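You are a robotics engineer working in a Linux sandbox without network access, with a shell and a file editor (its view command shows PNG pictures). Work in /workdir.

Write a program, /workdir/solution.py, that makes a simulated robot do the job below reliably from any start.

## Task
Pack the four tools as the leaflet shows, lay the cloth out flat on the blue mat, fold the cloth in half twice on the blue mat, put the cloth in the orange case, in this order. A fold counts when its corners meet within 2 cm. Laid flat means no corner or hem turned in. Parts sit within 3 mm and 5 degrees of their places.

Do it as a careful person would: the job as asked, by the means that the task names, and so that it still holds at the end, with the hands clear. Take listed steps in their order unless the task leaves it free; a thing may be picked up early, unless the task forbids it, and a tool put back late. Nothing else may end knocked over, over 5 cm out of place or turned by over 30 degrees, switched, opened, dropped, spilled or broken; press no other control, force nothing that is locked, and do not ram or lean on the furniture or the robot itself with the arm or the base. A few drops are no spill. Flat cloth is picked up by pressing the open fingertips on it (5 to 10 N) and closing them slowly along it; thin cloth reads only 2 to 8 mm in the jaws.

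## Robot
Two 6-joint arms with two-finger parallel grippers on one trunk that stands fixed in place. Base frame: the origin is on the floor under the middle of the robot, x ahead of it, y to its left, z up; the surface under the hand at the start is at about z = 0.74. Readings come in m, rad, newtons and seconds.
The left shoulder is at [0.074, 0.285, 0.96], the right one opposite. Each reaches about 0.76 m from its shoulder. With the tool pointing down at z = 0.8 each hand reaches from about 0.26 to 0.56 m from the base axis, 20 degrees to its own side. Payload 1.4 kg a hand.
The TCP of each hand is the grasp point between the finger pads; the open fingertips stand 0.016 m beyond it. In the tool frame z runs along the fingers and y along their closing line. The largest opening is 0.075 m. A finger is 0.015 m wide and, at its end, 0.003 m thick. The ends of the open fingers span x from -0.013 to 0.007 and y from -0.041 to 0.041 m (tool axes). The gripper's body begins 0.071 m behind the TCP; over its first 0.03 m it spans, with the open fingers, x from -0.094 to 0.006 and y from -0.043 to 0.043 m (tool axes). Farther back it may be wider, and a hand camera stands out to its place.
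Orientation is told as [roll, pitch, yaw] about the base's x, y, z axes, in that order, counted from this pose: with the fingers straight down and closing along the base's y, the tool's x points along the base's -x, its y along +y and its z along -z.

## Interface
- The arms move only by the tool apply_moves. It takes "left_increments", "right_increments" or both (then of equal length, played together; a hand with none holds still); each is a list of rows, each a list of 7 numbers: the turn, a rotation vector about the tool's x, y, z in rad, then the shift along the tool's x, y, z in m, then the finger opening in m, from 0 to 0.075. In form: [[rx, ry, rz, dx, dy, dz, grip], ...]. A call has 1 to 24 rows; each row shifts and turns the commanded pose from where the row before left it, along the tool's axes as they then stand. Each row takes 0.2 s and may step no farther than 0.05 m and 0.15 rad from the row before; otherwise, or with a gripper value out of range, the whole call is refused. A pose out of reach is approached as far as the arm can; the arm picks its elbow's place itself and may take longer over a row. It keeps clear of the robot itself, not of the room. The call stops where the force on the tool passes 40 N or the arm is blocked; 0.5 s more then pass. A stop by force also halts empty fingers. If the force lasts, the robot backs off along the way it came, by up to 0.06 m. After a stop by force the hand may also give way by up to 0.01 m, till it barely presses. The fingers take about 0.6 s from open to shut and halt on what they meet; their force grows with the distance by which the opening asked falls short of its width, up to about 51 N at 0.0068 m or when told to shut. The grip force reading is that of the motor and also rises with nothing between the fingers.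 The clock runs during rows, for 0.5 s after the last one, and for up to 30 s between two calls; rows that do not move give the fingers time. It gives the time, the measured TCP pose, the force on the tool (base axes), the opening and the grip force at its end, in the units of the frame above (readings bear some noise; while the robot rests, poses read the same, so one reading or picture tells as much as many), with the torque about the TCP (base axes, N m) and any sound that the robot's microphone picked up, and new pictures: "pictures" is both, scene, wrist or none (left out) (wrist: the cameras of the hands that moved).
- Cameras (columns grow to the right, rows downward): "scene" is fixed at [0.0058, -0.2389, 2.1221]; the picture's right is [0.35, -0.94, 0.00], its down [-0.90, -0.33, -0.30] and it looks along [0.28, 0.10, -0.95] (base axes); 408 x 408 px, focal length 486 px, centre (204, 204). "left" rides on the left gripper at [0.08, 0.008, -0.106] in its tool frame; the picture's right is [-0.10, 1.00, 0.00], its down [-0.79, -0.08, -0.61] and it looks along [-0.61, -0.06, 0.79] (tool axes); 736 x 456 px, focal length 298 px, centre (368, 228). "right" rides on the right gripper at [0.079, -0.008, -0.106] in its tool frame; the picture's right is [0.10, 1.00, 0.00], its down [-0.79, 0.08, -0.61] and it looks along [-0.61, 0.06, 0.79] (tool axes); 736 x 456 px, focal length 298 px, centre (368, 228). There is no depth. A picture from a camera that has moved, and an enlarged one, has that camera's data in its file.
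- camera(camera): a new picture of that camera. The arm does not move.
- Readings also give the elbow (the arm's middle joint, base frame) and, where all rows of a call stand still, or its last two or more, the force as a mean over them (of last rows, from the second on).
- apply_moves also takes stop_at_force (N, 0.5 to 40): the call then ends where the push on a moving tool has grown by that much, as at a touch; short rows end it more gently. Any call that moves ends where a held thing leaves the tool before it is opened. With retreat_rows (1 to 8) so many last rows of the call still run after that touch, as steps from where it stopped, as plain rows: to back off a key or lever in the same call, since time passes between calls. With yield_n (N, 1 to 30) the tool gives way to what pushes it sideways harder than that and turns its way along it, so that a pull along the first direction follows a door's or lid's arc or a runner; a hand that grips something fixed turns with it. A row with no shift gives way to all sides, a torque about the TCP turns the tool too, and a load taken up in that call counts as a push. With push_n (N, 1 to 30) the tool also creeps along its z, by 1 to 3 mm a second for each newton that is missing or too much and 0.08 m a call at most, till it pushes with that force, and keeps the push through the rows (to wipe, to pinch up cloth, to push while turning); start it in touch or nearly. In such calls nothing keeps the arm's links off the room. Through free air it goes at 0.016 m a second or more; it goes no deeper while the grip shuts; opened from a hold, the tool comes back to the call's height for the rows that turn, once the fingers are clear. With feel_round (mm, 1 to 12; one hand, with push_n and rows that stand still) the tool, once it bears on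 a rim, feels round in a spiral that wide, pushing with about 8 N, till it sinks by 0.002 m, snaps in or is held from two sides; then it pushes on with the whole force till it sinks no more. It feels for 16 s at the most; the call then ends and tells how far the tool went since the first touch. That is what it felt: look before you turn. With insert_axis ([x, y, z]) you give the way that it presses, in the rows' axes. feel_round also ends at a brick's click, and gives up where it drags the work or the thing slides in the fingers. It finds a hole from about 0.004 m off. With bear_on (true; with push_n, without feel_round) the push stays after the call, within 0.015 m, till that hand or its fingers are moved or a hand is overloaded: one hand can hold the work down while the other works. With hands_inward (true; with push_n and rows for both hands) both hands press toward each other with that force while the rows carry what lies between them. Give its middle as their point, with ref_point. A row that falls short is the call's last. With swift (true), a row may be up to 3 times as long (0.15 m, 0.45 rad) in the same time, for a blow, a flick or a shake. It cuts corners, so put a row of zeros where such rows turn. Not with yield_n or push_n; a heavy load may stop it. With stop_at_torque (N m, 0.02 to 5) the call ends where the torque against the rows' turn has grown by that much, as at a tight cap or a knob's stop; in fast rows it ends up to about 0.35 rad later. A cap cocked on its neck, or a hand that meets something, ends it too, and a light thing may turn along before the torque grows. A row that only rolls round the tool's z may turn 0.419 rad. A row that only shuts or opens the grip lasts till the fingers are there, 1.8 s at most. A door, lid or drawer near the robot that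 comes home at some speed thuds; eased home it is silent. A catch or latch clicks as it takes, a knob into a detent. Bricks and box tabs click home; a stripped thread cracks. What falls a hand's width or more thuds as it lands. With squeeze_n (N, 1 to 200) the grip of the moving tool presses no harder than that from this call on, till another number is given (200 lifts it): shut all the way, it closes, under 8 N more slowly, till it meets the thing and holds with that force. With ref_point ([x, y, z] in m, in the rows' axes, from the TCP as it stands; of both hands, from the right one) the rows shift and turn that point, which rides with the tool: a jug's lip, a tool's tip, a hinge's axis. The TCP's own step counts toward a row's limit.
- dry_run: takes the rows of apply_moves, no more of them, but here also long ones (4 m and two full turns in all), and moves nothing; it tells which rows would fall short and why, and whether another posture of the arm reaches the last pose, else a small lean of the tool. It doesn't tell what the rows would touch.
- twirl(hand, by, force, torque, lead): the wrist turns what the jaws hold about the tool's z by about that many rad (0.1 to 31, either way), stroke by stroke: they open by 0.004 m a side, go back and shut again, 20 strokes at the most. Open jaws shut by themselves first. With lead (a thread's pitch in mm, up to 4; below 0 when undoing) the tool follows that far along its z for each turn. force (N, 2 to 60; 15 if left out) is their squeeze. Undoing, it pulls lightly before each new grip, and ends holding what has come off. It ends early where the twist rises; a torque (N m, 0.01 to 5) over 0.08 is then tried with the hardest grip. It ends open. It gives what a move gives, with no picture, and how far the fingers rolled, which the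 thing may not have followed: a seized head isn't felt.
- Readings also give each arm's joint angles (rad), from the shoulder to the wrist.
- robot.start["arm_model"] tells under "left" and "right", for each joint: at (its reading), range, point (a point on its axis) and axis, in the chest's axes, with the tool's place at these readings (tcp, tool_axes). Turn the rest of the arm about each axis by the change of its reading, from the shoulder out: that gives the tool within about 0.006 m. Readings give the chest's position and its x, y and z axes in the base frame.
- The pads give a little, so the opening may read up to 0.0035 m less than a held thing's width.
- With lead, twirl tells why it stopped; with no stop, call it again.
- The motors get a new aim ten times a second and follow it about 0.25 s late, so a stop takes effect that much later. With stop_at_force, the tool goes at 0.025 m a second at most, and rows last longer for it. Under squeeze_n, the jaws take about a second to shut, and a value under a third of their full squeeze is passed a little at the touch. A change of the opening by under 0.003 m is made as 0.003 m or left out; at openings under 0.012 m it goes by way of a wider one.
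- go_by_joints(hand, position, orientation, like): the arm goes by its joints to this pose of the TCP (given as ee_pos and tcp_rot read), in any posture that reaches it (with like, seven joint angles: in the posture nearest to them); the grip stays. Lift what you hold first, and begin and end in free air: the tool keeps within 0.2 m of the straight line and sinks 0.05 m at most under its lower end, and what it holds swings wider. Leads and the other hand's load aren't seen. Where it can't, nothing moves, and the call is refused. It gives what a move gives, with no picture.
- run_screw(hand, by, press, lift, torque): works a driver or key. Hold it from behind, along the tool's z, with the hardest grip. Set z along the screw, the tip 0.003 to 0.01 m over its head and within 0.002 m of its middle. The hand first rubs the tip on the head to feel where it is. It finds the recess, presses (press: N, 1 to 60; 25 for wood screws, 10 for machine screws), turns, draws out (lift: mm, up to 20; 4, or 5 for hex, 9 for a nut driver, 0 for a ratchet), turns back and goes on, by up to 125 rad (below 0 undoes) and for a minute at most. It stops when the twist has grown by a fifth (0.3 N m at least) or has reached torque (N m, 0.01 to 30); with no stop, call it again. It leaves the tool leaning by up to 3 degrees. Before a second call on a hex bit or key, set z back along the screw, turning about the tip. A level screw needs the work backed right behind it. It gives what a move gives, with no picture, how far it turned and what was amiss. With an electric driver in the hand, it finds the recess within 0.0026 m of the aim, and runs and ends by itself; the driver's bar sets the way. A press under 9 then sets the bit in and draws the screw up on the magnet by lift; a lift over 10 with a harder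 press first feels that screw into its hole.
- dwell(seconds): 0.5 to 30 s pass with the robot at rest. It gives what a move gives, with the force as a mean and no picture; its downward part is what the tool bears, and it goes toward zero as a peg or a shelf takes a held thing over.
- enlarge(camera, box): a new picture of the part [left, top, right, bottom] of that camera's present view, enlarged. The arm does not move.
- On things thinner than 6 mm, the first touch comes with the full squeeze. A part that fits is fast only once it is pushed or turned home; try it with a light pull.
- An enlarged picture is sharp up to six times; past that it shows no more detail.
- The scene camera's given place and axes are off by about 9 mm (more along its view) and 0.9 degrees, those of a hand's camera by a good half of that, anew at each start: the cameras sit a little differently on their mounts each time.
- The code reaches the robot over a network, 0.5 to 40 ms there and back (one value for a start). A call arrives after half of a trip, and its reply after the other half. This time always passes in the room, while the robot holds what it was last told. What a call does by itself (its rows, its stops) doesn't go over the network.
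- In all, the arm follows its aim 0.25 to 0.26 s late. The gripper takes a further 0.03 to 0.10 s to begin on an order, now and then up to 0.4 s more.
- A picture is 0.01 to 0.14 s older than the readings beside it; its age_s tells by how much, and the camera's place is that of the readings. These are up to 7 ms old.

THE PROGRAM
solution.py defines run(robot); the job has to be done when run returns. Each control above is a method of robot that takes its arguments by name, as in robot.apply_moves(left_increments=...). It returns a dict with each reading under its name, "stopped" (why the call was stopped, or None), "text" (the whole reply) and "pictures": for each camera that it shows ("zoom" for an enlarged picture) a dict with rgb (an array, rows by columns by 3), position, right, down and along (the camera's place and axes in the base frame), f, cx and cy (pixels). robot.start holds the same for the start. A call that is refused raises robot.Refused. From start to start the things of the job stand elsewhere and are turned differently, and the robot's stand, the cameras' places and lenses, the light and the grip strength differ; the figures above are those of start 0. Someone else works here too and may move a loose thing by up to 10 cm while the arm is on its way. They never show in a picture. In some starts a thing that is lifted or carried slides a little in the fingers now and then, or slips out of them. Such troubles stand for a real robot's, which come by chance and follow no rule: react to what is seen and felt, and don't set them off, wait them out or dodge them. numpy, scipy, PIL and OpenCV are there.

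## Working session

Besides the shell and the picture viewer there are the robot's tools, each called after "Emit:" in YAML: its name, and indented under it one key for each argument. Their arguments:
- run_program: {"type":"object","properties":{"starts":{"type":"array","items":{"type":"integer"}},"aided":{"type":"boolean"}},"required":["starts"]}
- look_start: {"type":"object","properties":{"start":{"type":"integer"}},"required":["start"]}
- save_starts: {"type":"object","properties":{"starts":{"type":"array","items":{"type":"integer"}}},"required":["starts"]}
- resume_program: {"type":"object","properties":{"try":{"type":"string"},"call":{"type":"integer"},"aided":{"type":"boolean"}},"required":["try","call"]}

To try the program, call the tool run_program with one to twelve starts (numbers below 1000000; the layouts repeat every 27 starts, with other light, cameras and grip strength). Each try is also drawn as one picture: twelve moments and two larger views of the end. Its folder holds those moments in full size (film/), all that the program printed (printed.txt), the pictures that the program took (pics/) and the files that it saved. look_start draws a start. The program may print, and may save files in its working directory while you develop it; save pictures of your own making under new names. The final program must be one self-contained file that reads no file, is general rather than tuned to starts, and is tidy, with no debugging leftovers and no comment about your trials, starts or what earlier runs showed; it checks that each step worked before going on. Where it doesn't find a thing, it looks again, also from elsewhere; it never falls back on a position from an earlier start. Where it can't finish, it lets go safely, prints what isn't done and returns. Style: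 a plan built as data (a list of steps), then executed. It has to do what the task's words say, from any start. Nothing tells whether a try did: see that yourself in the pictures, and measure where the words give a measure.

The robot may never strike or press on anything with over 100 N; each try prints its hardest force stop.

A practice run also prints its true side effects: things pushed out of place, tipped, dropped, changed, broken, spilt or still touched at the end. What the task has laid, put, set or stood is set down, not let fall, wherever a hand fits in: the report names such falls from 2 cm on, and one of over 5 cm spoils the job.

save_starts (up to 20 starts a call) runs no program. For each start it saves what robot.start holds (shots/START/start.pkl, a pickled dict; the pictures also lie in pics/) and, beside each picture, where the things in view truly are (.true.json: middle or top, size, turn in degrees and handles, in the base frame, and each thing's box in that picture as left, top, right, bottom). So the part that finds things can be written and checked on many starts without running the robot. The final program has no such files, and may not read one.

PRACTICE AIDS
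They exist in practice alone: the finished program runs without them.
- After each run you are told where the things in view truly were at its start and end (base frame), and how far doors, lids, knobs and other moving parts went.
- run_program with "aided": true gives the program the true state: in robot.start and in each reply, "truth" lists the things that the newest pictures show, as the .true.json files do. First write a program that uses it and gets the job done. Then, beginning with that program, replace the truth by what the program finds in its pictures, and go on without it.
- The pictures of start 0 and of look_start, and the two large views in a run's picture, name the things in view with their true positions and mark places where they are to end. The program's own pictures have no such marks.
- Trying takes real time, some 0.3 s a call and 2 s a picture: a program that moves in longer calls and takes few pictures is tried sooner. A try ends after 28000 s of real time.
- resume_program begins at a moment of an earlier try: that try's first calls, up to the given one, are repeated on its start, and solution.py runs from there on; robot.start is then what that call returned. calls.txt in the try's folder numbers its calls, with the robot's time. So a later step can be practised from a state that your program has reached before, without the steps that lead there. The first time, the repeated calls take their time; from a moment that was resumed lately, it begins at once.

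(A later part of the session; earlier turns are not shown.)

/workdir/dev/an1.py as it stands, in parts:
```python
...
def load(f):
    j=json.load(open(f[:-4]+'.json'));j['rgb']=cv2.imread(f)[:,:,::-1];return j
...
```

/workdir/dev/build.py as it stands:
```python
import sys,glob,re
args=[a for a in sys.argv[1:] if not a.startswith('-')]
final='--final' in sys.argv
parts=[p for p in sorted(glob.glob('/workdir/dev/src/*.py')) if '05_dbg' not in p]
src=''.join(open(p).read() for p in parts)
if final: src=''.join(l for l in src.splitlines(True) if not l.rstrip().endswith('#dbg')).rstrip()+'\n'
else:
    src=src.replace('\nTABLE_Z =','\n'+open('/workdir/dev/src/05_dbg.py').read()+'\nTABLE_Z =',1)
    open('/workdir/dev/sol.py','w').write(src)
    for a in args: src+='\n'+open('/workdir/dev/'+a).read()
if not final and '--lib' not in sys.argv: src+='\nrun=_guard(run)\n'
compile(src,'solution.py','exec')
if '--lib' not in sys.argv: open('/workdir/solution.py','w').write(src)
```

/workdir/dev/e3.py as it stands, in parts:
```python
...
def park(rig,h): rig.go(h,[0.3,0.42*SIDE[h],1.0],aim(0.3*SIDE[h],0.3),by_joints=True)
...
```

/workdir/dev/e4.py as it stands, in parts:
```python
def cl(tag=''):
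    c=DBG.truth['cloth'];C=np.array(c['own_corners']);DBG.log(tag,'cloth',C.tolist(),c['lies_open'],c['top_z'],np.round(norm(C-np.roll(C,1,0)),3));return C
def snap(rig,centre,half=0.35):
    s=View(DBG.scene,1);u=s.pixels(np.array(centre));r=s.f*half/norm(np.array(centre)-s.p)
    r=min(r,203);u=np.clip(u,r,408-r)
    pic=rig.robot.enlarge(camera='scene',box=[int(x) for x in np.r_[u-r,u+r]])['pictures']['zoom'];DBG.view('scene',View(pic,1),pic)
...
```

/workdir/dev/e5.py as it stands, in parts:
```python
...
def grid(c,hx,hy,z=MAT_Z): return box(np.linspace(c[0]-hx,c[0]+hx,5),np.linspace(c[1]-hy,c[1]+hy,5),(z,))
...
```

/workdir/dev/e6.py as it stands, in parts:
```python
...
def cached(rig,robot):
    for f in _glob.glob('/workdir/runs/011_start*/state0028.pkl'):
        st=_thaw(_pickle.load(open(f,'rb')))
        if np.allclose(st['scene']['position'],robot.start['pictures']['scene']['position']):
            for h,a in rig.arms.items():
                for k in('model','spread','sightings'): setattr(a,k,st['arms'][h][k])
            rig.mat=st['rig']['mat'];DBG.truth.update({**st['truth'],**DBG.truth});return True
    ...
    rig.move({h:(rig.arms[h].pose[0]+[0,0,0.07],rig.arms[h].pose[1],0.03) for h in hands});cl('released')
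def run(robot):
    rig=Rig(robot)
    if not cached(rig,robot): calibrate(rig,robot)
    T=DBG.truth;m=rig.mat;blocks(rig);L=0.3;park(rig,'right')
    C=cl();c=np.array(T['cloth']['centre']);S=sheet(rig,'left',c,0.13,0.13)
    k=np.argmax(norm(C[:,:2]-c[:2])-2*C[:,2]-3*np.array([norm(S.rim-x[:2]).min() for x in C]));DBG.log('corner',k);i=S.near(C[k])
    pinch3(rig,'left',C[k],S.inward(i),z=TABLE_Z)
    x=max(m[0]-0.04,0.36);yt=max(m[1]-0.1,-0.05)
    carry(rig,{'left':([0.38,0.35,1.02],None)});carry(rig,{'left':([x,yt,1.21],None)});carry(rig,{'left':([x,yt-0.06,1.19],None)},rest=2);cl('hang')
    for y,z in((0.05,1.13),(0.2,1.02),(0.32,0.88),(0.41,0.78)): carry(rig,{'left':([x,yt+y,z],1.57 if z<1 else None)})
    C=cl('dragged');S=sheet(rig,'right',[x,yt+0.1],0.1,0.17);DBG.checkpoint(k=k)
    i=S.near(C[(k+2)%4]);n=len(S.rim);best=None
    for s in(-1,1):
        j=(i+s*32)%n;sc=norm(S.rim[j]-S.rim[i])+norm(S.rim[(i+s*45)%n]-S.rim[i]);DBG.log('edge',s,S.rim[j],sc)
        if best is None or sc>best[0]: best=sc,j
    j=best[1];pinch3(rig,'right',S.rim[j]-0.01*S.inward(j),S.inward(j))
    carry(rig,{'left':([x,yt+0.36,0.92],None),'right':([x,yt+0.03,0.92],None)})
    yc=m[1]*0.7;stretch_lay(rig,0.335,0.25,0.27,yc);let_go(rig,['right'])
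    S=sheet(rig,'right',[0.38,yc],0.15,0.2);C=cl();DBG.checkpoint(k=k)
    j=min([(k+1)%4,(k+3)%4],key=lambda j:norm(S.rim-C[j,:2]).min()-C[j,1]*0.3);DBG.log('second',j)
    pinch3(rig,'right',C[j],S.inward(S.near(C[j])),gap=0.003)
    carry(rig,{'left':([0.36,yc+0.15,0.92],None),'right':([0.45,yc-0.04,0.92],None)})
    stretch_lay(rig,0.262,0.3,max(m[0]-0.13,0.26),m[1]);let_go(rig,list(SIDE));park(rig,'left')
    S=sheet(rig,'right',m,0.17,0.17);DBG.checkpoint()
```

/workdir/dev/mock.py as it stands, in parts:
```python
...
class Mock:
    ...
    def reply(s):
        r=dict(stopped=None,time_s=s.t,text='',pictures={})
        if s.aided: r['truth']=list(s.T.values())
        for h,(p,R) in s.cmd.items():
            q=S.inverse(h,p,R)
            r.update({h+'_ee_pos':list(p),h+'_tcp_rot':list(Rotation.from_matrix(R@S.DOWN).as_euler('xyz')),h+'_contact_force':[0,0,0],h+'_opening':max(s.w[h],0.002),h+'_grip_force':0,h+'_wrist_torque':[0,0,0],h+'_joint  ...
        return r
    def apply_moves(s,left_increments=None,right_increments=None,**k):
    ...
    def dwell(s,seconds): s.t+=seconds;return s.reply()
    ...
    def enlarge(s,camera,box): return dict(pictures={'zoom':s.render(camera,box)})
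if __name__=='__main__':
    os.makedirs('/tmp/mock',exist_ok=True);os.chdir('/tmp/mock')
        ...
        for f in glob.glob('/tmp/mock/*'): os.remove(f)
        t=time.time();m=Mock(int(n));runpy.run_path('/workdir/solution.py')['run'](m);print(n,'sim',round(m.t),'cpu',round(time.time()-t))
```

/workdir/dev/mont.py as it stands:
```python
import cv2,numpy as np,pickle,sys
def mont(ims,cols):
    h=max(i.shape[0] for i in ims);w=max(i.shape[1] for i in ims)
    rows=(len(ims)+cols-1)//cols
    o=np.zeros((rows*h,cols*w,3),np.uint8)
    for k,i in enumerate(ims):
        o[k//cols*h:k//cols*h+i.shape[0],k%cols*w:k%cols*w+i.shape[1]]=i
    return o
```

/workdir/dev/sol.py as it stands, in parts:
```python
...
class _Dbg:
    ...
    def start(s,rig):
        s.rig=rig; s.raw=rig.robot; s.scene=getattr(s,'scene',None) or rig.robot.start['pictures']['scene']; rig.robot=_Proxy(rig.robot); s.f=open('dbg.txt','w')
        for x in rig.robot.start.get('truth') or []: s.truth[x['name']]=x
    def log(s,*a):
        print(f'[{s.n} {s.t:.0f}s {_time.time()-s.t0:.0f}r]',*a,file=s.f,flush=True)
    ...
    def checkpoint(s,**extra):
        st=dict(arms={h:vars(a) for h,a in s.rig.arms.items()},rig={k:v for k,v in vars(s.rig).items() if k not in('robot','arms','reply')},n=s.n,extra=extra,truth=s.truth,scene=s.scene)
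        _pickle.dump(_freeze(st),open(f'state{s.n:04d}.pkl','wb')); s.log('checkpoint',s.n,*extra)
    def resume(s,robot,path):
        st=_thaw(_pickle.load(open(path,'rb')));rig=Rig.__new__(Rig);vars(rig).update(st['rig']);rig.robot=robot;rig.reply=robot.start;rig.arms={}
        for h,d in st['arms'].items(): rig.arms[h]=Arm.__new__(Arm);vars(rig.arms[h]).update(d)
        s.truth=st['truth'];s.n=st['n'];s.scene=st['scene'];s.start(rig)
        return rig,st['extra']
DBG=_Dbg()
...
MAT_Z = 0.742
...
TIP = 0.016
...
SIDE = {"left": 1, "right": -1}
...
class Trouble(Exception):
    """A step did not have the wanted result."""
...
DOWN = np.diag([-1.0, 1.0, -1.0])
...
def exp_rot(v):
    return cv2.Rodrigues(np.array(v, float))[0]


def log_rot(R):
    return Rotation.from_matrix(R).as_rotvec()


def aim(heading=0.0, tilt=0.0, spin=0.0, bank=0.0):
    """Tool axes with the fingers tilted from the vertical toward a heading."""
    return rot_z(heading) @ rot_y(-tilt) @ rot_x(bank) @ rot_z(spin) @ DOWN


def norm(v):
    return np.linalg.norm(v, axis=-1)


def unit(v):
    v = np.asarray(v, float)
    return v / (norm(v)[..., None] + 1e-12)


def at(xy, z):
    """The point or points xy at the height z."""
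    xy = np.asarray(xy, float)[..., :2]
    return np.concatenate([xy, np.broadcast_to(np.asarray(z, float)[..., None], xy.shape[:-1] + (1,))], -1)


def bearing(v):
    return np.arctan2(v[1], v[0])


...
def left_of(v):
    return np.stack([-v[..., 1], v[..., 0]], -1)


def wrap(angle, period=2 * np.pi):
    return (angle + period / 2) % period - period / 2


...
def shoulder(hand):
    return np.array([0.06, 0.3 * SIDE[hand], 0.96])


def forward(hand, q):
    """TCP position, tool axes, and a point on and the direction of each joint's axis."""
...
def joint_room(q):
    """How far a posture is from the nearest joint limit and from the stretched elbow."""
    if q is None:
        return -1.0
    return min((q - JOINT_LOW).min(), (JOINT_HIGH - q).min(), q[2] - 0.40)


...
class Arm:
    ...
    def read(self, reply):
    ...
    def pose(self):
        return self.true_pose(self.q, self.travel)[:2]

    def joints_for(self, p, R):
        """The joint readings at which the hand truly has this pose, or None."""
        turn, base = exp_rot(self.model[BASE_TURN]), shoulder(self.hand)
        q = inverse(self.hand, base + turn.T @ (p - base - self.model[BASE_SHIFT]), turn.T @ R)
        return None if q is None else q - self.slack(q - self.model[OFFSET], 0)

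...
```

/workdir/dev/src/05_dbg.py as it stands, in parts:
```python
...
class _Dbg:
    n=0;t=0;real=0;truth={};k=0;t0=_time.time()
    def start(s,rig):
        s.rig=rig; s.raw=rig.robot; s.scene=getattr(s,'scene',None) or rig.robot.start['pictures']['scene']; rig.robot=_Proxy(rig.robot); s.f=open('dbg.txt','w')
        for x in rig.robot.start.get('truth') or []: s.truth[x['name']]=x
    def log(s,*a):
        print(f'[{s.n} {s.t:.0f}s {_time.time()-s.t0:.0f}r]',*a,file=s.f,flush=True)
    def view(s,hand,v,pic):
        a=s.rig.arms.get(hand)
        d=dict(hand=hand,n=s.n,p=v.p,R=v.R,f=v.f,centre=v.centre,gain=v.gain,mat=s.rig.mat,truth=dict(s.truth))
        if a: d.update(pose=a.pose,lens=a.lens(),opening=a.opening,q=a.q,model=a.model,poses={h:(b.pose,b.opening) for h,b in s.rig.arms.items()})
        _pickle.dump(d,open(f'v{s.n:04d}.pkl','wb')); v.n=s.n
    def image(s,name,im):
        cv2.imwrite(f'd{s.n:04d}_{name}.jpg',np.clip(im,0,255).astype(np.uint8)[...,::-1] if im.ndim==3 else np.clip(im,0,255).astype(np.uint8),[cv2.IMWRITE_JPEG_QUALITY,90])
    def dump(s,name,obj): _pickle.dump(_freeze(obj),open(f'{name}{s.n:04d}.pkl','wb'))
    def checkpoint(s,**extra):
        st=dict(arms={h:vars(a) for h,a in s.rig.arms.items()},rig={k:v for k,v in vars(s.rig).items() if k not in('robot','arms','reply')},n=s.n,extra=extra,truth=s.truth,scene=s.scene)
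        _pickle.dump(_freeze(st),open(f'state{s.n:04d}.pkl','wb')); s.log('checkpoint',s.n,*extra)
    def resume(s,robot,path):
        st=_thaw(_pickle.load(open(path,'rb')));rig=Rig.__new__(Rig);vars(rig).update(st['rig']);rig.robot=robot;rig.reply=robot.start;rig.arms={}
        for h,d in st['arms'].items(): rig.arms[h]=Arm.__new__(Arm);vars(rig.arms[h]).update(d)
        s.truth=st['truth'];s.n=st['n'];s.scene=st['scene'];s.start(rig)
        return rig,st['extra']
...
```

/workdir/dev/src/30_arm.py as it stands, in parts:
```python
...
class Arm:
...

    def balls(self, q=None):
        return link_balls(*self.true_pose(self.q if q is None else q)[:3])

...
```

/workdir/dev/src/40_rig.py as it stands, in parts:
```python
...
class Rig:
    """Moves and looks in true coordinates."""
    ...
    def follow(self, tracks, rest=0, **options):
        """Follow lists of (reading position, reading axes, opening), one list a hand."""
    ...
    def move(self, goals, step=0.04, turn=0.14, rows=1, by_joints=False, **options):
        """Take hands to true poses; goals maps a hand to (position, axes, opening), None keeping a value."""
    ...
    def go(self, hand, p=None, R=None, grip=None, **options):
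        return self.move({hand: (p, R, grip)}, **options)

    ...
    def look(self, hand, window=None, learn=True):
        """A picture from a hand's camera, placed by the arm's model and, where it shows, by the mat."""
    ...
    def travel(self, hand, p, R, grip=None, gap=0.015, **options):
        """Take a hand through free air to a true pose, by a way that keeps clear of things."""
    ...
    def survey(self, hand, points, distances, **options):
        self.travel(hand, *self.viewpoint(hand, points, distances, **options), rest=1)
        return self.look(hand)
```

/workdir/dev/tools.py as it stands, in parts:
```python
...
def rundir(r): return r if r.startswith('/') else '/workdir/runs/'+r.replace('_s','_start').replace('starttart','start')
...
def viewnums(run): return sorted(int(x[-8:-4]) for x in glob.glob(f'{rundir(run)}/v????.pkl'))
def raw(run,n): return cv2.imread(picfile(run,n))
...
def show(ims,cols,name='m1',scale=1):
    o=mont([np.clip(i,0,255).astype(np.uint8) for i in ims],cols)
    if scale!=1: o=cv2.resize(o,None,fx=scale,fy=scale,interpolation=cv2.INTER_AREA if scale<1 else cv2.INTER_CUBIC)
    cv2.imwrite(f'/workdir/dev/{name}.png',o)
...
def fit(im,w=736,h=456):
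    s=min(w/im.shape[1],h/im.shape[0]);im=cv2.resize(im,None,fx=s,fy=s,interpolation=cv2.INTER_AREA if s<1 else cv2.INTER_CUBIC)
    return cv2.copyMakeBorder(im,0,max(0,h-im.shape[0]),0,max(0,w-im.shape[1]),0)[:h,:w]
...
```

```bash
cd /workdir/dev; sed -i 's/^def run(robot):/def run6(robot):/' e6.py; cat > e7.py <<'E'
def find_state(robot):
    best=None
    for f in sorted(_glob.glob('/workdir/runs/*/state*.pkl'))[::-1][:400]:
        st=_pickle.load(open(f,'rb'))
        d=sum(norm(st['arms'][h]['reading'][0]-robot.start[h+'_ee_pos']) for h in SIDE)
        if d<0.003 and (best is None or d<best[0]): best=d,f
    print(best[1][-32:]);return DBG.resume(robot,best[1])
def tool_at(rig,h,tip,hd,w,tilt0=0,**k):
    b=bearing(tip-shoulder(h))
    for t in np.arange(tilt0,1.5,0.04):
        R=aim(hd,t) if abs(wrap(hd-b))<1.2 or tip[2]<0.75 else aim(b,t,wrap(hd-b));p=tip-R@[0,0,TIP]
        if joint_room(rig.arms[h].joints_for(p,R))>0.05: return p,R
    raise Trouble('no reach')
def pinches(rig,goals,w=0.046,push=12,rows=10,close=8,depth=None,lift=0.04,look=False,**k):
    P={h:tool_at(rig,h,at(xy,MAT_Z),hd,w) for h,(xy,hd) in goals.items()};ok={}
    for h,(p,R) in P.items():
        a=rig.arms[h]
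        if norm(a.pose[0]-p)>0.12 or norm(log_rot(a.pose[1].T@R))>0.3: rig.travel(h,p+[0,0,0.05],R,w)
        else: rig.go(h,p+[0,0,0.03],R,w)
        rig.go(h,p+[0,0,0.006],R,step=0.02);f0=a.force
        opt=dict(push_n=push) if depth is None else {}
        if depth is None: rig.go(h,rows=rows,**opt)
        else: rig.go(h,p-[0,0,depth],R,step=0.006,rest=2)
        e=np.round((a.pose[0]-p)*1000,1);f1=a.force-f0;bank=np.degrees(a.pose[1][2,1])
        if look: rig.look(h,learn=False)
        if not rig.go(h,grip=0,rows=close,rest=1,**opt,**k): rig.go(h,grip=0,rest=2)
        DBG.log('pinch',h,dict(w=w,push=push,rows=rows,close=close,depth=depth,**k),e,round(f1[2],1),'bank',round(bank,1),'->',np.round((a.pose[0]-p)*1000,1),round((a.force-f0)[2],1),a.opening)
        if look: rig.look(h,learn=False)
    rig.move({h:(p+[0,0,lift],R,0) for h,(p,R) in P.items()},step=0.02);DBG.log('lifted',[rig.arms[h].opening for h in P]);cl()
    return P
def sweep(rig,pts,hd,step=0.035,**k):
    """pts: list of {hand:tip}; hd: {hand:heading} or list of such"""
    tracks={h:[] for h in pts[0]};last={h:rig.arms[h].command for h in tracks}
    for i,g in enumerate(pts):
        H=hd[i] if isinstance(hd,list) else hd;to={}
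        for h,tip in g.items(): to[h]=forward(h,rig.arms[h].joints_for(*tool_at(rig,h,np.array(tip),H[h],0)))[:2]
        n=int(np.ceil(max(max(norm(to[h][0]-last[h][0])/step,norm(log_rot(last[h][1].T@to[h][1]))/0.14) for h in g)+1e-6))
        for h in g: tracks[h]+=[(last[h][0]+u*(to[h][0]-last[h][0]),last[h][1]@exp_rot(u*log_rot(last[h][1].T@to[h][1])),rig.arms[h].grip) for u in np.linspace(0,1,n+1)[1:]]
        last=to
    return rig.follow(tracks,**k)
def pair(x,yc,half,z): return {h:[x,yc+SIDE[h]*half,z] for h in SIDE}
def run(robot):
    rig,_=find_state(robot);m=rig.mat;C=cl();park(rig,'right')
    far=sorted(C,key=lambda c:-c[0])[:2];l,r=sorted(far,key=lambda c:-c[1]);u=unit(l[:2]-r[:2]);n=-left_of(u);hd=bearing(n)
    pinches(rig,{'left':(l[:2]-0.012*n-0.03*u,hd),'right':(r[:2]-0.012*n+0.03*u,hd)},look=True)
    half=(norm(l-r)-0.06)/2;H={h:0 for h in SIDE};DBG.log('half',half)
    sweep(rig,[pair(0.5,m[1],half,0.86),pair(0.42,m[1],half,1.0),pair(0.36,m[1],half,1.08),pair(0.3,m[1],half,1.07)],H,rest=3);cl('hang');snap(rig,[0.3,m[1],0.9])
    x1=m[0]+0.135;x0=min(x1-0.31,0.3)
    sweep(rig,[pair(x0+(x1-x0)*np.sin(a)*(0.8+0.2*a/1.57),m[1],half,MAT_Z+0.01+0.29*np.cos(a)) for a in(0.2,0.5,0.9,1.25,1.57)],H);cl('laid');rig.look('left');rig.look('right')
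    rig.move({h:(None,None,0.046) for h in SIDE},rows=3,rest=1)
    rig.move({h:(a.pose[0]+[0,0,0.07],a.pose[1],None) for h,a in rig.arms.items()});C=cl('released');park(rig,'left')
    rig.survey('right',grid(m,0.17,0.17),(0.3,0.55));DBG.checkpoint()
    c=C.mean(0);spots=[c[:2]+[dx,dy] for dx in(-0.1,-0.04,0.02) for dy in(-0.09,-0.01)]
    trials=[dict(w=0.036,push=8,rows=7),dict(w=0.036,push=16),dict(w=0.036,depth=0.01),dict(w=0.024,push=16),dict(w=0.024,depth=0.015),dict(w=0.036,push=4),
      dict(w=0.024,push=8,rows=16),dict(w=0.016,push=16),dict(w=0.03,push=12,close=2),dict(w=0.03,push=12,close=1,squeeze_n=6)]
    for i,t in enumerate(trials):
        p,R=pinches(rig,{'right':(spots[i%6],0.3)},lift=0.025,**t)['right']
        rig.go('right',p-[0,0,0.004],R,step=0.02);rig.go('right',grip=t['w'],rows=3);rig.go('right',p+[0,0,0.03],R)
    rig.survey('right',grid(m,0.17,0.17),(0.3,0.55))
E
cat >> mock.py <<'E'
E
python - <<'E'
p='/workdir/dev/mock.py';s=open(p).read()
s=s.replace("t=time.time();m=Mock(int(n));","t=time.time();m=mock_of(n);")
s=s.replace("if __name__==","""def mock_of(n):
    if ':' not in n: return Mock(int(n))
    r,c=n.split(':');m=Mock(int(r.split('start')[1]));st=pickle.load(open(f'/workdir/runs/{r}/state{int(c):04d}.pkl','rb'));m.T.update(st['truth'])
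    for h,d in st['arms'].items(): m.cmd[h]=d['command'];m.w[h]=d['grip'];m.arm[h].model=d['model'];m.start[h+'_ee_pos']=d['reading'][0]
    m.start['truth']=list(m.T.values());return m
if __name__==""")
open(p,'w').write(s)
E
python build.py e3.py e4.py e5.py e6.py e7.py; python mock.py 012_start21:75 012_start2:75 2>&1 | tail; tail -3 /tmp/mock/dbg.txt; tail -2 ../runs/012_start21/calls.txt
```

```text
  File "/workdir/dev/mock.py", line 65, in <module>
    t=time.time();m=mock_of(n);runpy.run_path('/workdir/solution.py')['run'](m);print(n,'sim',round(m.t),'cpu',round(time.time()-t))
                               ~~~~~~~~~~~~~~~~~~~~~~~~~~~~~~~~~~~~~~~~~~~~~^^^
  File "/workdir/solution.py", line 67, in run
    import traceback;DBG.log(traceback.format_exc());print('EXC',repr(e)[:100],[x.lineno for x in traceback.extract_tb(e.__traceback__)])
                     ~~~~~~~^^^^^^^^^^^^^^^^^^^^^^^^
  File "/workdir/solution.py", line 44, in log
    print(f'[{s.n} {s.t:.0f}s {_time.time()-s.t0:.0f}r]',*a,file=s.f,flush=True)
                                                                 ^^^
AttributeError: '_Dbg' object has no attribute 'f'
74 110.1 s apply_moves
75 110.1 s cameratail: cannot open '/tmp/mock/dbg.txt' for reading: No such file or directory
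```

```bash
cd /workdir/dev; sed -i 's/    n=0;t=0;real=0;/    f=None;n=0;t=0;real=0;/' src/05_dbg.py; python build.py e3.py e4.py e5.py e6.py e7.py; python mock.py 012_start21:75 2>&1 | tail -8
```

```text
    rig,_=find_state(robot);m=rig.mat;C=cl();park(rig,'right')
          ~~~~~~~~~~^^^^^^^
  File "/workdir/solution.py", line 1005, in find_state
    st=_pickle.load(open(f,'rb'))
EOFError: Ran out of input

EXC EOFError('Ran out of input') [65, 1044, 1005]
012_start21:75 sim 0 cpu 0
```

```bash
cd /workdir/dev; find ../runs -name 'state*.pkl' -size 0 -print -delete; python - <<'E'
p='/workdir/dev/src/05_dbg.py';s=open(p).read()
s=s.replace("    def checkpoint(s,**extra):\n","    def checkpoint(s,**extra):\n        s.rig.robot.dwell(seconds=0.5)\n")
open(p,'w').write(s)
p='/workdir/dev/e7.py';s=open(p).read()
s=s.replace("rig,_=find_state(robot);","rig,_=find_state(robot);DBG.n-=1;")
open(p,'w').write(s)
E
python build.py e3.py e4.py e5.py e6.py e7.py; python mock.py 012_start21:75 012_start2:75 2>&1 | tail -8
```

```text
../runs/008_start16/state0029.pkl
../runs/008_start2/state0029.pkl
../runs/008_start9/state0029.pkl
r/runs/012_start21/state0075.pkl
EXC Trouble("a pose is out of the left arm's reach") [66, 1047, 1020, 773]
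012_start21:75 sim 2 cpu 0
ir/runs/012_start2/state0075.pkl
EXC Trouble("a pose is out of the right arm's reach") [66, 1047, 1020, 773]
012_start2:75 sim 10 cpu 0
```

```bash
cd /workdir/dev; sed -i 's/if joint_room(rig.arms\[h\].joints_for(p,R))>0.05: return p,R/if min(joint_room(rig.arms[h].joints_for(p+[0,0,z],R)) for z in((0,0.05) if tip[2]<0.75 else (0,)))>0.05: return p,R/' e7.py; python build.py e3.py e4.py e5.py e6.py e7.py; python mock.py 012_start21:75 012_start2:75 2>&1 | tail -8
```

```text
r/runs/012_start21/state0075.pkl
EXC Trouble("a pose is out of the left arm's reach") [66, 1053, 661, 646]
012_start21:75 sim 30 cpu 0
ir/runs/012_start2/state0075.pkl
EXC Trouble("a pose is out of the left arm's reach") [66, 1053, 661, 646]
012_start2:75 sim 29 cpu 0
```

```bash
cd /workdir/dev; python - <<'E'
p='/workdir/dev/src/30_arm.py';s=open(p).read()
s=s.replace('''    def balls(self''','''    def leaned(self, tip, R, slack=0.04):
        """The pose with the fingertips at a point that needs the least lean away from the shoulder."""
        side = at(left_of(unit((tip - shoulder(self.hand))[:2])), 0.0)
        for lean in np.arange(0, 1.6, 0.03):
            axes = exp_rot(-lean * side) @ R
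            if joint_room(self.joints_for(tip - TIP * axes[:, 2], axes)) > slack:
                return tip - TIP * axes[:, 2], axes
        raise Trouble("a place is out of the %s arm's reach" % self.hand)

    @property
    def tip(self):
        p, R = self.pose
        return p + TIP * R[:, 2]

    def balls(self''')
open(p,'w').write(s)
p='/workdir/dev/e7.py';s=open(p).read()
s=s.replace("rig.move({h:(a.pose[0]+[0,0,0.07],a.pose[1],None) for h,a in rig.arms.items()})","rig.move({h:(*a.leaned(a.tip+[0,0,0.07],a.pose[1]),None) for h,a in rig.arms.items()})")
open(p,'w').write(s)
E
python build.py e3.py e4.py e5.py e6.py e7.py; python mock.py 012_start21:75 012_start2:75 2>&1 | tail -8
```

```text
r/runs/012_start21/state0075.pkl
012_start21:75 sim 140 cpu 1
ir/runs/012_start2/state0075.pkl
012_start2:75 sim 141 cpu 1
```

Emit:
resume_program:
  try: "012_start21"
  call: 74
  aided: true

```text
start 21: the program ran to its end; ended at 300 s after 108 calls; force stops 1, the hardest at 40 N; side effects: none; picture: runs/013_start21/film.png
truly, at the start (base frame, m): screen spray middle [0.677, -0.191, 0.793], turned -82.0 degrees; module puller middle [0.771, -0.362, 0.772], turned -9.0 degrees; dusting brush middle [0.511, -0.464, 0.785], turned 25.0 degrees; pocket torch middle [0.724, -0.267, 0.782], turned -36.0 degrees; cloth middle [0.405, 0.409, 0.759], its own corners [[0.278, 0.442, 0.745], [0.349, 0.39, 0.741], [0.469, 0.353, 0.741], [0.425, 0.484, 0.752]], 26% lying open; blue mat top [0.46, 0.06, 0.742], turned -90.0 degrees; orange case top [0.388, -0.275, 0.744], turned -90.0 degrees; service case middle [0.425, -0.275, 0.758], turned -90.0 degrees; brush holder middle [0.62, -0.245, 0.749], turned -90.0 degrees
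truly, at the end (base frame, m): screen spray middle [0.677, -0.191, 0.793], turned -82.0 degrees; module puller middle [0.771, -0.362, 0.772], turned -9.0 degrees; dusting brush middle [0.511, -0.464, 0.785], turned 25.0 degrees; pocket torch middle [0.724, -0.267, 0.782], turned -36.0 degrees; cloth middle [0.482, 0.058, 0.752], its own corners [[0.362, 0.061, 0.743], [0.541, 0.198, 0.743], [0.601, -0.081, 0.743], [0.418, -0.019, 0.745]], 43% lying open; blue mat top [0.46, 0.06, 0.742], turned -90.0 degrees; orange case top [0.388, -0.275, 0.744], turned -90.0 degrees; service case middle [0.425, -0.275, 0.758], turned -90.0 degrees; scrap tray middle [0.48, 0.645, 0.755], turned -90.0 degrees
r/runs/012_start21/state0075.pkl
```

```bash
cd /workdir/dev; cat >> tools.py <<'E'
def log(run,pat='.',skip='register|travel|viewp|settle',w=190):
    for l in open(rundir(run)+'/dbg.txt').read().splitlines():
        if re.search(pat,l) and not re.search(skip,l):
            l=re.sub(r'\[(\d+) \d+s \d+r\]',r'\1',l).replace(', ',' ').replace("'",'').replace('stopped in row','').replace('; the commanded pose is now the measured one','');l=re.sub(r' +',' ',l);l=re.sub(r'(?<!\d)0\.','.',l);print(l[:w])
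E
python -c "
from tools import *
r='013_start21';log(r,skip='register|travel|viewp|settle|\]  cloth');ns=viewnums(r);print(ns)
show([fit(raw(r,n),552,342) for n in ns],3)"
```

```text
80 !! STOP 5 (left hand): the held thing left the tool
81 pinch left {w: .046 push: 12 rows: 10 close: 8 depth: None} [2.6 2.4 1.9] 6.1 bank -.8 -> [2.7 4.2 3.5] -.1 .0019
87 pinch right {w: .046 push: 12 rows: 10 close: 8 depth: None} [4.5 .2 2. ] 5.7 bank -.2 -> [11.8 12.9 .2] 11.7 .0059
89 lifted [.0019 .0022]
89 half .1227424302543337
90 hang cloth [[.297 .252 .797] [.317 .186 1.051] [.315 -.052 1.022] [.26 -.045 .76]] .12 1.078 [.302 .263 .24 .268]
92 laid cloth [[.35 .238 .744] [.607 .187 .743] [.608 -.06 .744] [.304 -.072 .748]] .81 .771 [.313 .262 .247 .304]
96 released cloth [[.35 .238 .745] [.607 .197 .743] [.61 -.069 .743] [.304 -.072 .748]] .83 .771 [.313 .26 .266 .306]
100 checkpoint 100
104 pinch right {w: .036 push: 8 rows: 7 close: 8 depth: None} [ 6.1 -7.6 . ] -3.4 bank -1.9 -> [ 6. -1.5 -.2] -5.2 .0008
105 lifted [.0003]
112 pinch right {w: .036 push: 16 rows: 10 close: 8 depth: None} [ 2.5 -5.7 -1.2] 5.5 bank -1.3 -> [ 2.4 -2. -1.9] 9.2 .0
113 lifted [.0]
120 pinch right {w: .036 push: 12 rows: 10 close: 8 depth: .01} [-11.6 21.3 -1.1] 4.5 bank 2.6 -> [-7. 6.5 -1.8] 4.5 .0
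121 lifted [.0]
128 pinch right {w: .024 push: 16 rows: 10 close: 8 depth: None} [ -8.4 -42.5 .8] -.9 bank -7.9 -> [-11.9 -32.7 -.6] -1.4 .0
129 lifted [.0]
136 pinch right {w: .024 push: 12 rows: 10 close: 8 depth: .015} [-5.3 36.4 .1] 5.5 bank 7.1 -> [-2.1 27.5 -.9] 5.3 .0
137 lifted [.0]
144 pinch right {w: .036 push: 4 rows: 10 close: 8 depth: None} [13. 7.8 2.1] -3.1 bank 2.2 -> [15. 16. 3.3] -6.7 .0051
145 lifted [.0016]
150 !! STOP 3 (right hand): the force on the tool passed its limit at 40 N (the readings are from after the stop)
152 pinch right {w: .024 push: 8 rows: 16 close: 8 depth: None} [-8.1 3.7 -1.1] 6.3 bank .7 -> [-7. 2. -1.4] 8.3 .0
153 lifted [.0]
160 pinch right {w: .016 push: 16 rows: 10 close: 8 depth: None} [-1.2 1.5 -1.8] 6.3 bank .8 -> [-1.5 6. -1.8] 11.5 .0011
161 lifted [.0016]
168 pinch right {w: .03 push: 12 rows: 10 close: 2 depth: None} [-19.4 32.5 -1. ] -.6 bank 5.5 -> [-15. 20.9 -2.5] -.6 .0003
169 lifted [.0003]
176 pinch right {w: .03 push: 12 rows: 10 close: 1 depth: None squeeze_n: 6} [ -3.5 -58.9 1.5] -2.1 bank -10.1 -> [ -6.6 -47. -1.1] -4.5 .0
177 lifted [.0]
[79, 82, 86, 88, 91, 93, 94, 99, 182]<string>:3: SyntaxWarning: invalid escape sequence '\]'
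```

View /workdir/dev/m1.png

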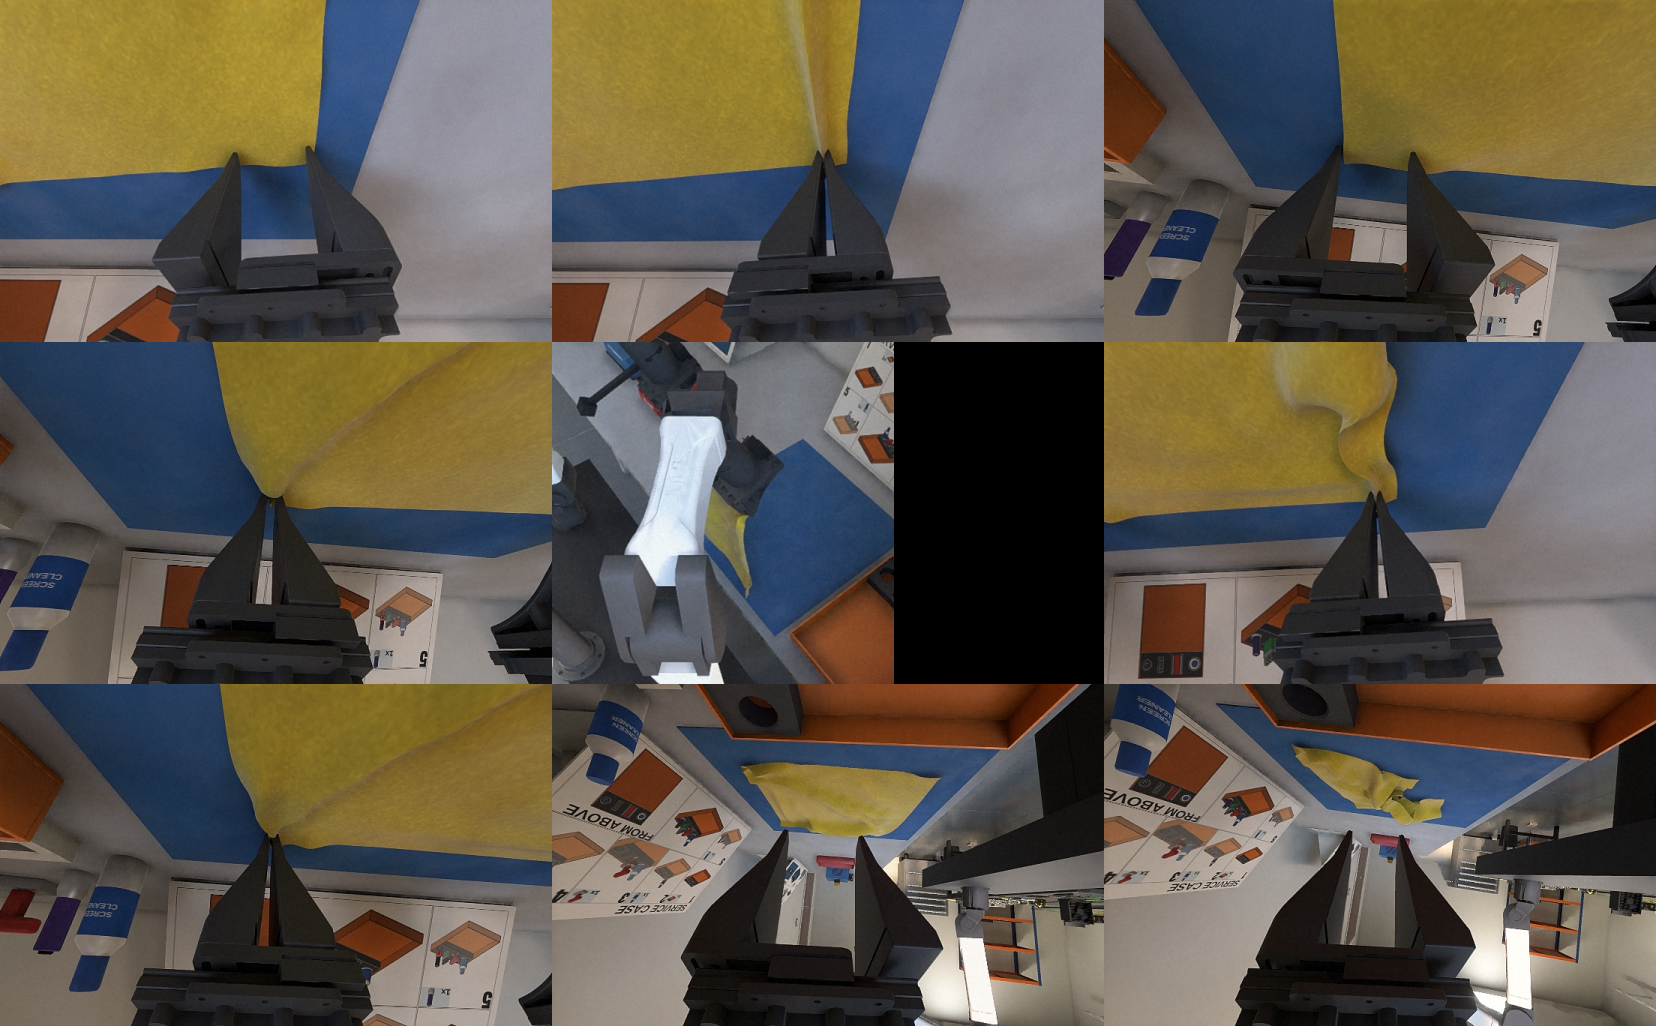

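```bash
cd /workdir/dev; sed -i 's/^def run(robot):/def run7(robot):/' e7.py; cat > e8.py <<'E'
def run(robot):
    rig=Rig(robot);cached(rig,robot);m=rig.mat;park(rig,'left');h='right';a=rig.arms[h];R=aim(0.5);p=np.array([0.36,-0.02,MAT_Z+TIP])
    def st(t): DBG.log(t,'true',np.round((a.pose[0]-p)*1000,1),'read-cmd',np.round((a.reading[0]-a.command[0])*1000,1),np.round(np.degrees(log_rot(a.reading[1]@a.command[1].T)),1),a.force)
    def raw(rows,**k):
        r=rig.robot.apply_moves(right_increments=rows,pictures='none',**k);a.read(r);return r
    rig.travel(h,p+[0,0,0.05],R,0.04);st('hover')
    for push,n in((8,7),(8,20),(16,10)):
        rig.go(h,p+[0,0,0.006],R,step=0.02);st('near')
        r=raw([[0,0,0,0,0,0,0.04]]*n,push_n=push);st(f'push {push} {n}')
        if n==7: DBG.log(r['text']);DBG.log(rig.robot.dry_run(right_increments=[[0,0,0,0,0,-0.05,0.04]])['text'])
        raw([[0,0,0,0,0,0,0.04]]*3);st('still')
        rig.go(h,p+[0,0,0.05],R,step=0.02,rest=2);st('up')
        r=raw([[0,0,0,0,0,-0.004,0.04]],stop_at_force=0.5);DBG.log(r['stopped']);st('stopcall')
        r=rig.robot.go_by_joints(hand=h,position=[float(x) for x in a.command[0]],orientation=[float(x) for x in Rotation.from_matrix(a.command[1]@DOWN).as_euler('xyz')]);a.read(r);st('byjoints')
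    for d in(0.006,0.0,-0.004,-0.008,-0.012,-0.016,-0.02):
        rig.go(h,p+[0,0,d],R,step=0.02,rest=2);st(f'pos {d}')
    rig.go(h,p+[0,0,0.05],R,step=0.02,rest=2);st('up')
    rig.go(h,p+[0,0,0.006],R,step=0.02);rig.go(h,p-[0,0,0.02],R,step=0.004,stop_at_force=8);st('stop8');DBG.log(rig.reply['stopped']);rig.go(h,p+[0,0,0.05],R,step=0.02,rest=2);st('up')
E
python build.py e3.py e4.py e5.py e6.py e7.py e8.py
```

```text
(no output)
```

Emit:
run_program:
  starts: [21]

```text
start 21: the program ran to its end; ended at 44 s after 32 calls; force stops 0; side effects: none; picture: runs/014_start21/film.png
truly, at the start (base frame, m): screen spray middle [0.677, -0.191, 0.793], turned -82.0 degrees; module puller middle [0.771, -0.362, 0.772], turned -9.0 degrees; dusting brush middle [0.511, -0.464, 0.785], turned 25.0 degrees; pocket torch middle [0.724, -0.267, 0.782], turned -36.0 degrees; cloth middle [0.405, 0.409, 0.759], its own corners [[0.278, 0.442, 0.745], [0.349, 0.39, 0.741], [0.469, 0.353, 0.741], [0.425, 0.484, 0.752]], 26% lying open; blue mat top [0.46, 0.06, 0.742], turned -90.0 degrees; orange case top [0.388, -0.275, 0.744], turned -90.0 degrees; service case middle [0.425, -0.275, 0.758], turned -90.0 degrees; brush holder middle [0.62, -0.245, 0.749], turned -90.0 degrees
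truly, at the end (base frame, m): screen spray middle [0.677, -0.191, 0.793], turned -82.0 degrees; module puller middle [0.771, -0.362, 0.772], turned -9.0 degrees; dusting brush middle [0.511, -0.464, 0.785], turned 25.0 degrees; pocket torch middle [0.724, -0.267, 0.782], turned -36.0 degrees; cloth middle [0.405, 0.409, 0.759], its own corners [[0.278, 0.442, 0.745], [0.349, 0.39, 0.741], [0.469, 0.353, 0.741], [0.425, 0.484, 0.752]], 26% lying open; blue mat top [0.46, 0.06, 0.742], turned -90.0 degrees; orange case top [0.388, -0.275, 0.744], turned -90.0 degrees; service case middle [0.425, -0.275, 0.758], turned -90.0 degrees; brush holder middle [0.62, -0.245, 0.749], turned -90.0 degrees; scrap tray middle [0.48, 0.645, 0.755], turned -90.0 degrees
```

```bash
cd /workdir/dev; cat ../runs/014_start21/dbg.txt | cut -c1-260
```

```text
[1 2s 3r] travel right 11 0.011 0.008
[2 4s 4r] hover true [ 1.4 -2.9 51.7] read-cmd [ 0.8 -2.3  1.7] [-0.3  0.2 -0.4] [-1.4 -1.7 -0.3]
[3 5s 5r] near true [2.4 0.4 8.6] read-cmd [1.9 1.  2.7] [ 0.1 -0.2 -0.2] [0.5 0.1 1.6]
[4 7s 7r] push 8 7 true [2.5 0.8 0.3] read-cmd [ 1.9  1.6 -5.7] [ 0.2 -0.2 -0.1] [-0.6  -0.5   4.46]
[4 7s 7r] time_s: 7.3
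left_ee_pos: [0.3002, 0.4166, 0.9987]
left_tcp_rot: [0.009, -0.278, 0.347]
left_contact_force: [1.5, 0.1, 0.9]
left_mean force: [0.57, -0.08, 0.48]
left_wrist_torque: [0.0, 0.0, 0.02]
left_opening: 0.0751
left_grip_force: 0.1
left_joint angles: [-0.449, -0.106, 0.0, 1.841, 1.129, 1.552, -0.098]
left_elbow: [0.0528, 0.2958, 1.2218]
right_ee_pos: [0.3658, -0.0192, 0.7599]
right_tcp_rot: [0.004, 0.018, 0.59]
right_contact_force: [-0.7, -0.8, 5.0]
right_mean force: [-0.6, -0.5, 4.46]
right_wrist_torque: [-0.04, -0.04, -0.01]
right_opening: 0.04
right_grip_force: 0.0
right_joint angles: [0.726, 0.962, 0.0, 1.307, 0.89, 1.566, 0.136]
right_elbow: [0.237, -0.1431, 1.1109]
right joints allow a turn about the tool's z of: [1.92, -2.269]
chest position: [-0.0001, -0.0, 0.9599]
chest axes: [[1.0, 0.0, 0.0001], [0.0, 1.0, 0.0], [-0.0001, 0.0, 1.0]]
[5 7s 8r] every row is in reach
[6 8s 9r] still true [2.4 0.9 0.4] read-cmd [ 1.9  1.7 -5.6] [ 0.2 -0.2 -0.1] [-0.37 -0.52  5.31]
[7 10s 10r] up true [-0.4 -1.3 28.2] read-cmd [ -1.   -0.4 -21.8] [-0.4  0.3 -0.1] [-1.11 -0.79 -0.78]
[8 11s 11r] !! STOP stopped in row 1 (right hand): the force on the tool changed by as much as was asked; the commanded pose now lies on the row's line, as far along as the tool got
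[8 11s 11r] stopped in row 1 (right hand): the force on the tool changed by as much as was asked; the commanded pose now lies on the row's line, as far along as the tool got
[8 11s 11r] stopcall true [-0.1 -1.2 29.4] read-cmd [ -0.5  -0.6 -20.6] [-0.4  0.3 -0.2] [-2.3 -2.  -0.4]
[9 12s 12r] byjoints true [-1.1 -1.8 45.4] read-cmd [-1.2 -1.6 -4.5] [-0.5  0.4 -0.2] [ 0.9  0.8 -0.8]
[10 13s 13r] near true [ 1.5 -0.2  9.4] read-cmd [1.5 0.  3.5] [ 0.1 -0.2 -0.2] [0.1 0.  0.4]
[11 17s 18r] push 8 20 true [ 1.5 -0.2  0.1] read-cmd [ 1.2  0.3 -5.9] [ 0.2 -0.3 -0.2] [-0.6  -0.49  6.44]
[12 18s 19r] still true [ 1.5 -0.2  0.1] read-cmd [ 1.2  0.3 -5.9] [ 0.2 -0.3 -0.2] [-0.87 -0.76  8.37]
[13 20s 21r] up true [-1.8 -3.1 19.4] read-cmd [ -1.9  -2.7 -30.7] [-0.4  0.4 -0.3] [-0.31 -0.08 -0.58]
[14 21s 21r] !! STOP stopped in row 1 (right hand): the force on the tool changed by as much as was asked; the commanded pose now lies on the row's line, as far along as the tool got
[14 21s 21r] stopped in row 1 (right hand): the force on the tool changed by as much as was asked; the commanded pose now lies on the row's line, as far along as the tool got
[14 21s 21r] stopcall true [-1.  -2.3 21.5] read-cmd [ -1.1  -2.  -28.6] [-0.4  0.3 -0.3] [-0.1  0.2  0.5]
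[15 21s 22r] byjoints true [-1.1 -1.6 45.1] read-cmd [-1.4 -1.1 -4.8] [-0.4  0.4 -0.1] [-0.3  0.6 -1.5]
[16 22s 23r] near true [ 0.8 -0.5  7.4] read-cmd [0.5 0.  1.4] [ 0.1 -0.2 -0.2] [1.2 0.5 0.4]
[17 25s 27r] push 16 10 true [ 1.1 -0.3 -0.4] read-cmd [ 0.7  0.3 -6.4] [ 0.1 -0.2 -0.2] [-0.88 -0.77  8.96]
[18 26s 28r] still true [ 1.2 -0.3 -0.3] read-cmd [ 0.8  0.2 -6.3] [ 0.1 -0.2 -0.2] [-1.64 -1.03 12.33]
[19 28s 29r] up true [-1.1 -2.5  8.1] read-cmd [ -1.6  -1.7 -42.1] [-0.3  0.2 -0.2] [ 1.3   1.26 -0.75]
[20 28s 30r] !! STOP stopped in row 1 (right hand): the force on the tool changed by as much as was asked; the commanded pose now lies on the row's line, as far along as the tool got
[20 28s 30r] stopped in row 1 (right hand): the force on the tool changed by as much as was asked; the commanded pose now lies on the row's line, as far along as the tool got
[20 28s 30r] stopcall true [-1.6 -2.7  9.1] read-cmd [ -2.2  -1.8 -41.1] [-0.3  0.3 -0.2] [-0.3 -0.3  0.4]
[21 29s 31r] byjoints true [-0.4 -1.1 46.4] read-cmd [-0.6 -0.7 -3.6] [-0.3  0.2 -0.1] [-1.1 -1.2  0. ]
[22 31s 33r] pos 0.006 true [ 1.4 -0.   9.3] read-cmd [1.  0.5 3.3] [ 0.2 -0.4 -0.2] [-0.39 -0.11  0.24]
[23 32s 33r] pos 0.0 true [ 1.2 -0.4  3.9] read-cmd [0.8 0.2 3.9] [ 0.2 -0.4 -0.2] [-0.11  0.05  0.92]
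[24 33s 34r] pos -0.004 true [ 1.2 -0.4  0.7] read-cmd [0.9 0.1 4.8] [ 0.1 -0.3 -0.1] [-1.49 -0.82  1.81]
[25 34s 36r] pos -0.008 true [ 1.3 -0.4  0.6] read-cmd [0.9 0.2 8.7] [ 0.1 -0.3 -0.1] [-0.96 -1.48  3.77]
[26 35s 37r] pos -0.012 true [ 1.2 -0.3  0.4] read-cmd [ 0.9  0.2 12.5] [ 0.1 -0.3 -0.1] [-1.01 -1.17  4.94]
[27 36s 38r] pos -0.016 true [ 1.3 -0.4  0.3] read-cmd [ 1.1 -0.  16.5] [ 0.1 -0.3 -0.2] [-0.63 -0.1   6.83]
[28 37s 40r] pos -0.02 true [ 1.  -0.4  0.2] read-cmd [ 0.8  0.1 20.4] [ 0.1 -0.3 -0.2] [-0.78 -0.99  8.11]
[29 39s 42r] up true [-1.  -1.7 46.1] read-cmd [-1.  -1.6 -3.9] [-0.3  0.2 -0.2] [ 0.6   0.5  -0.77]
[31 42s 45r] !! STOP stopped in row 7 (right hand): the force on the tool changed by as much as was asked; the commanded pose now lies on the row's line, as far along as the tool got
[31 42s 45r] stop8 true [ 0.8 -0.8  2. ] read-cmd [0. 0. 0.] [0. 0. 0.] [ 0.1 -0.1  0.5]
[31 42s 45r] stopped in row 7 (right hand): the force on the tool changed by as much as was asked; the commanded pose now lies on the row's line, as far along as the tool got
[32 44s 47r] up true [-2.3 -2.9 42.5] read-cmd [-2.7 -2.3 -7.5] [-0.3  0.2  0.2] [-0.41 -0.16 -1.19]
```

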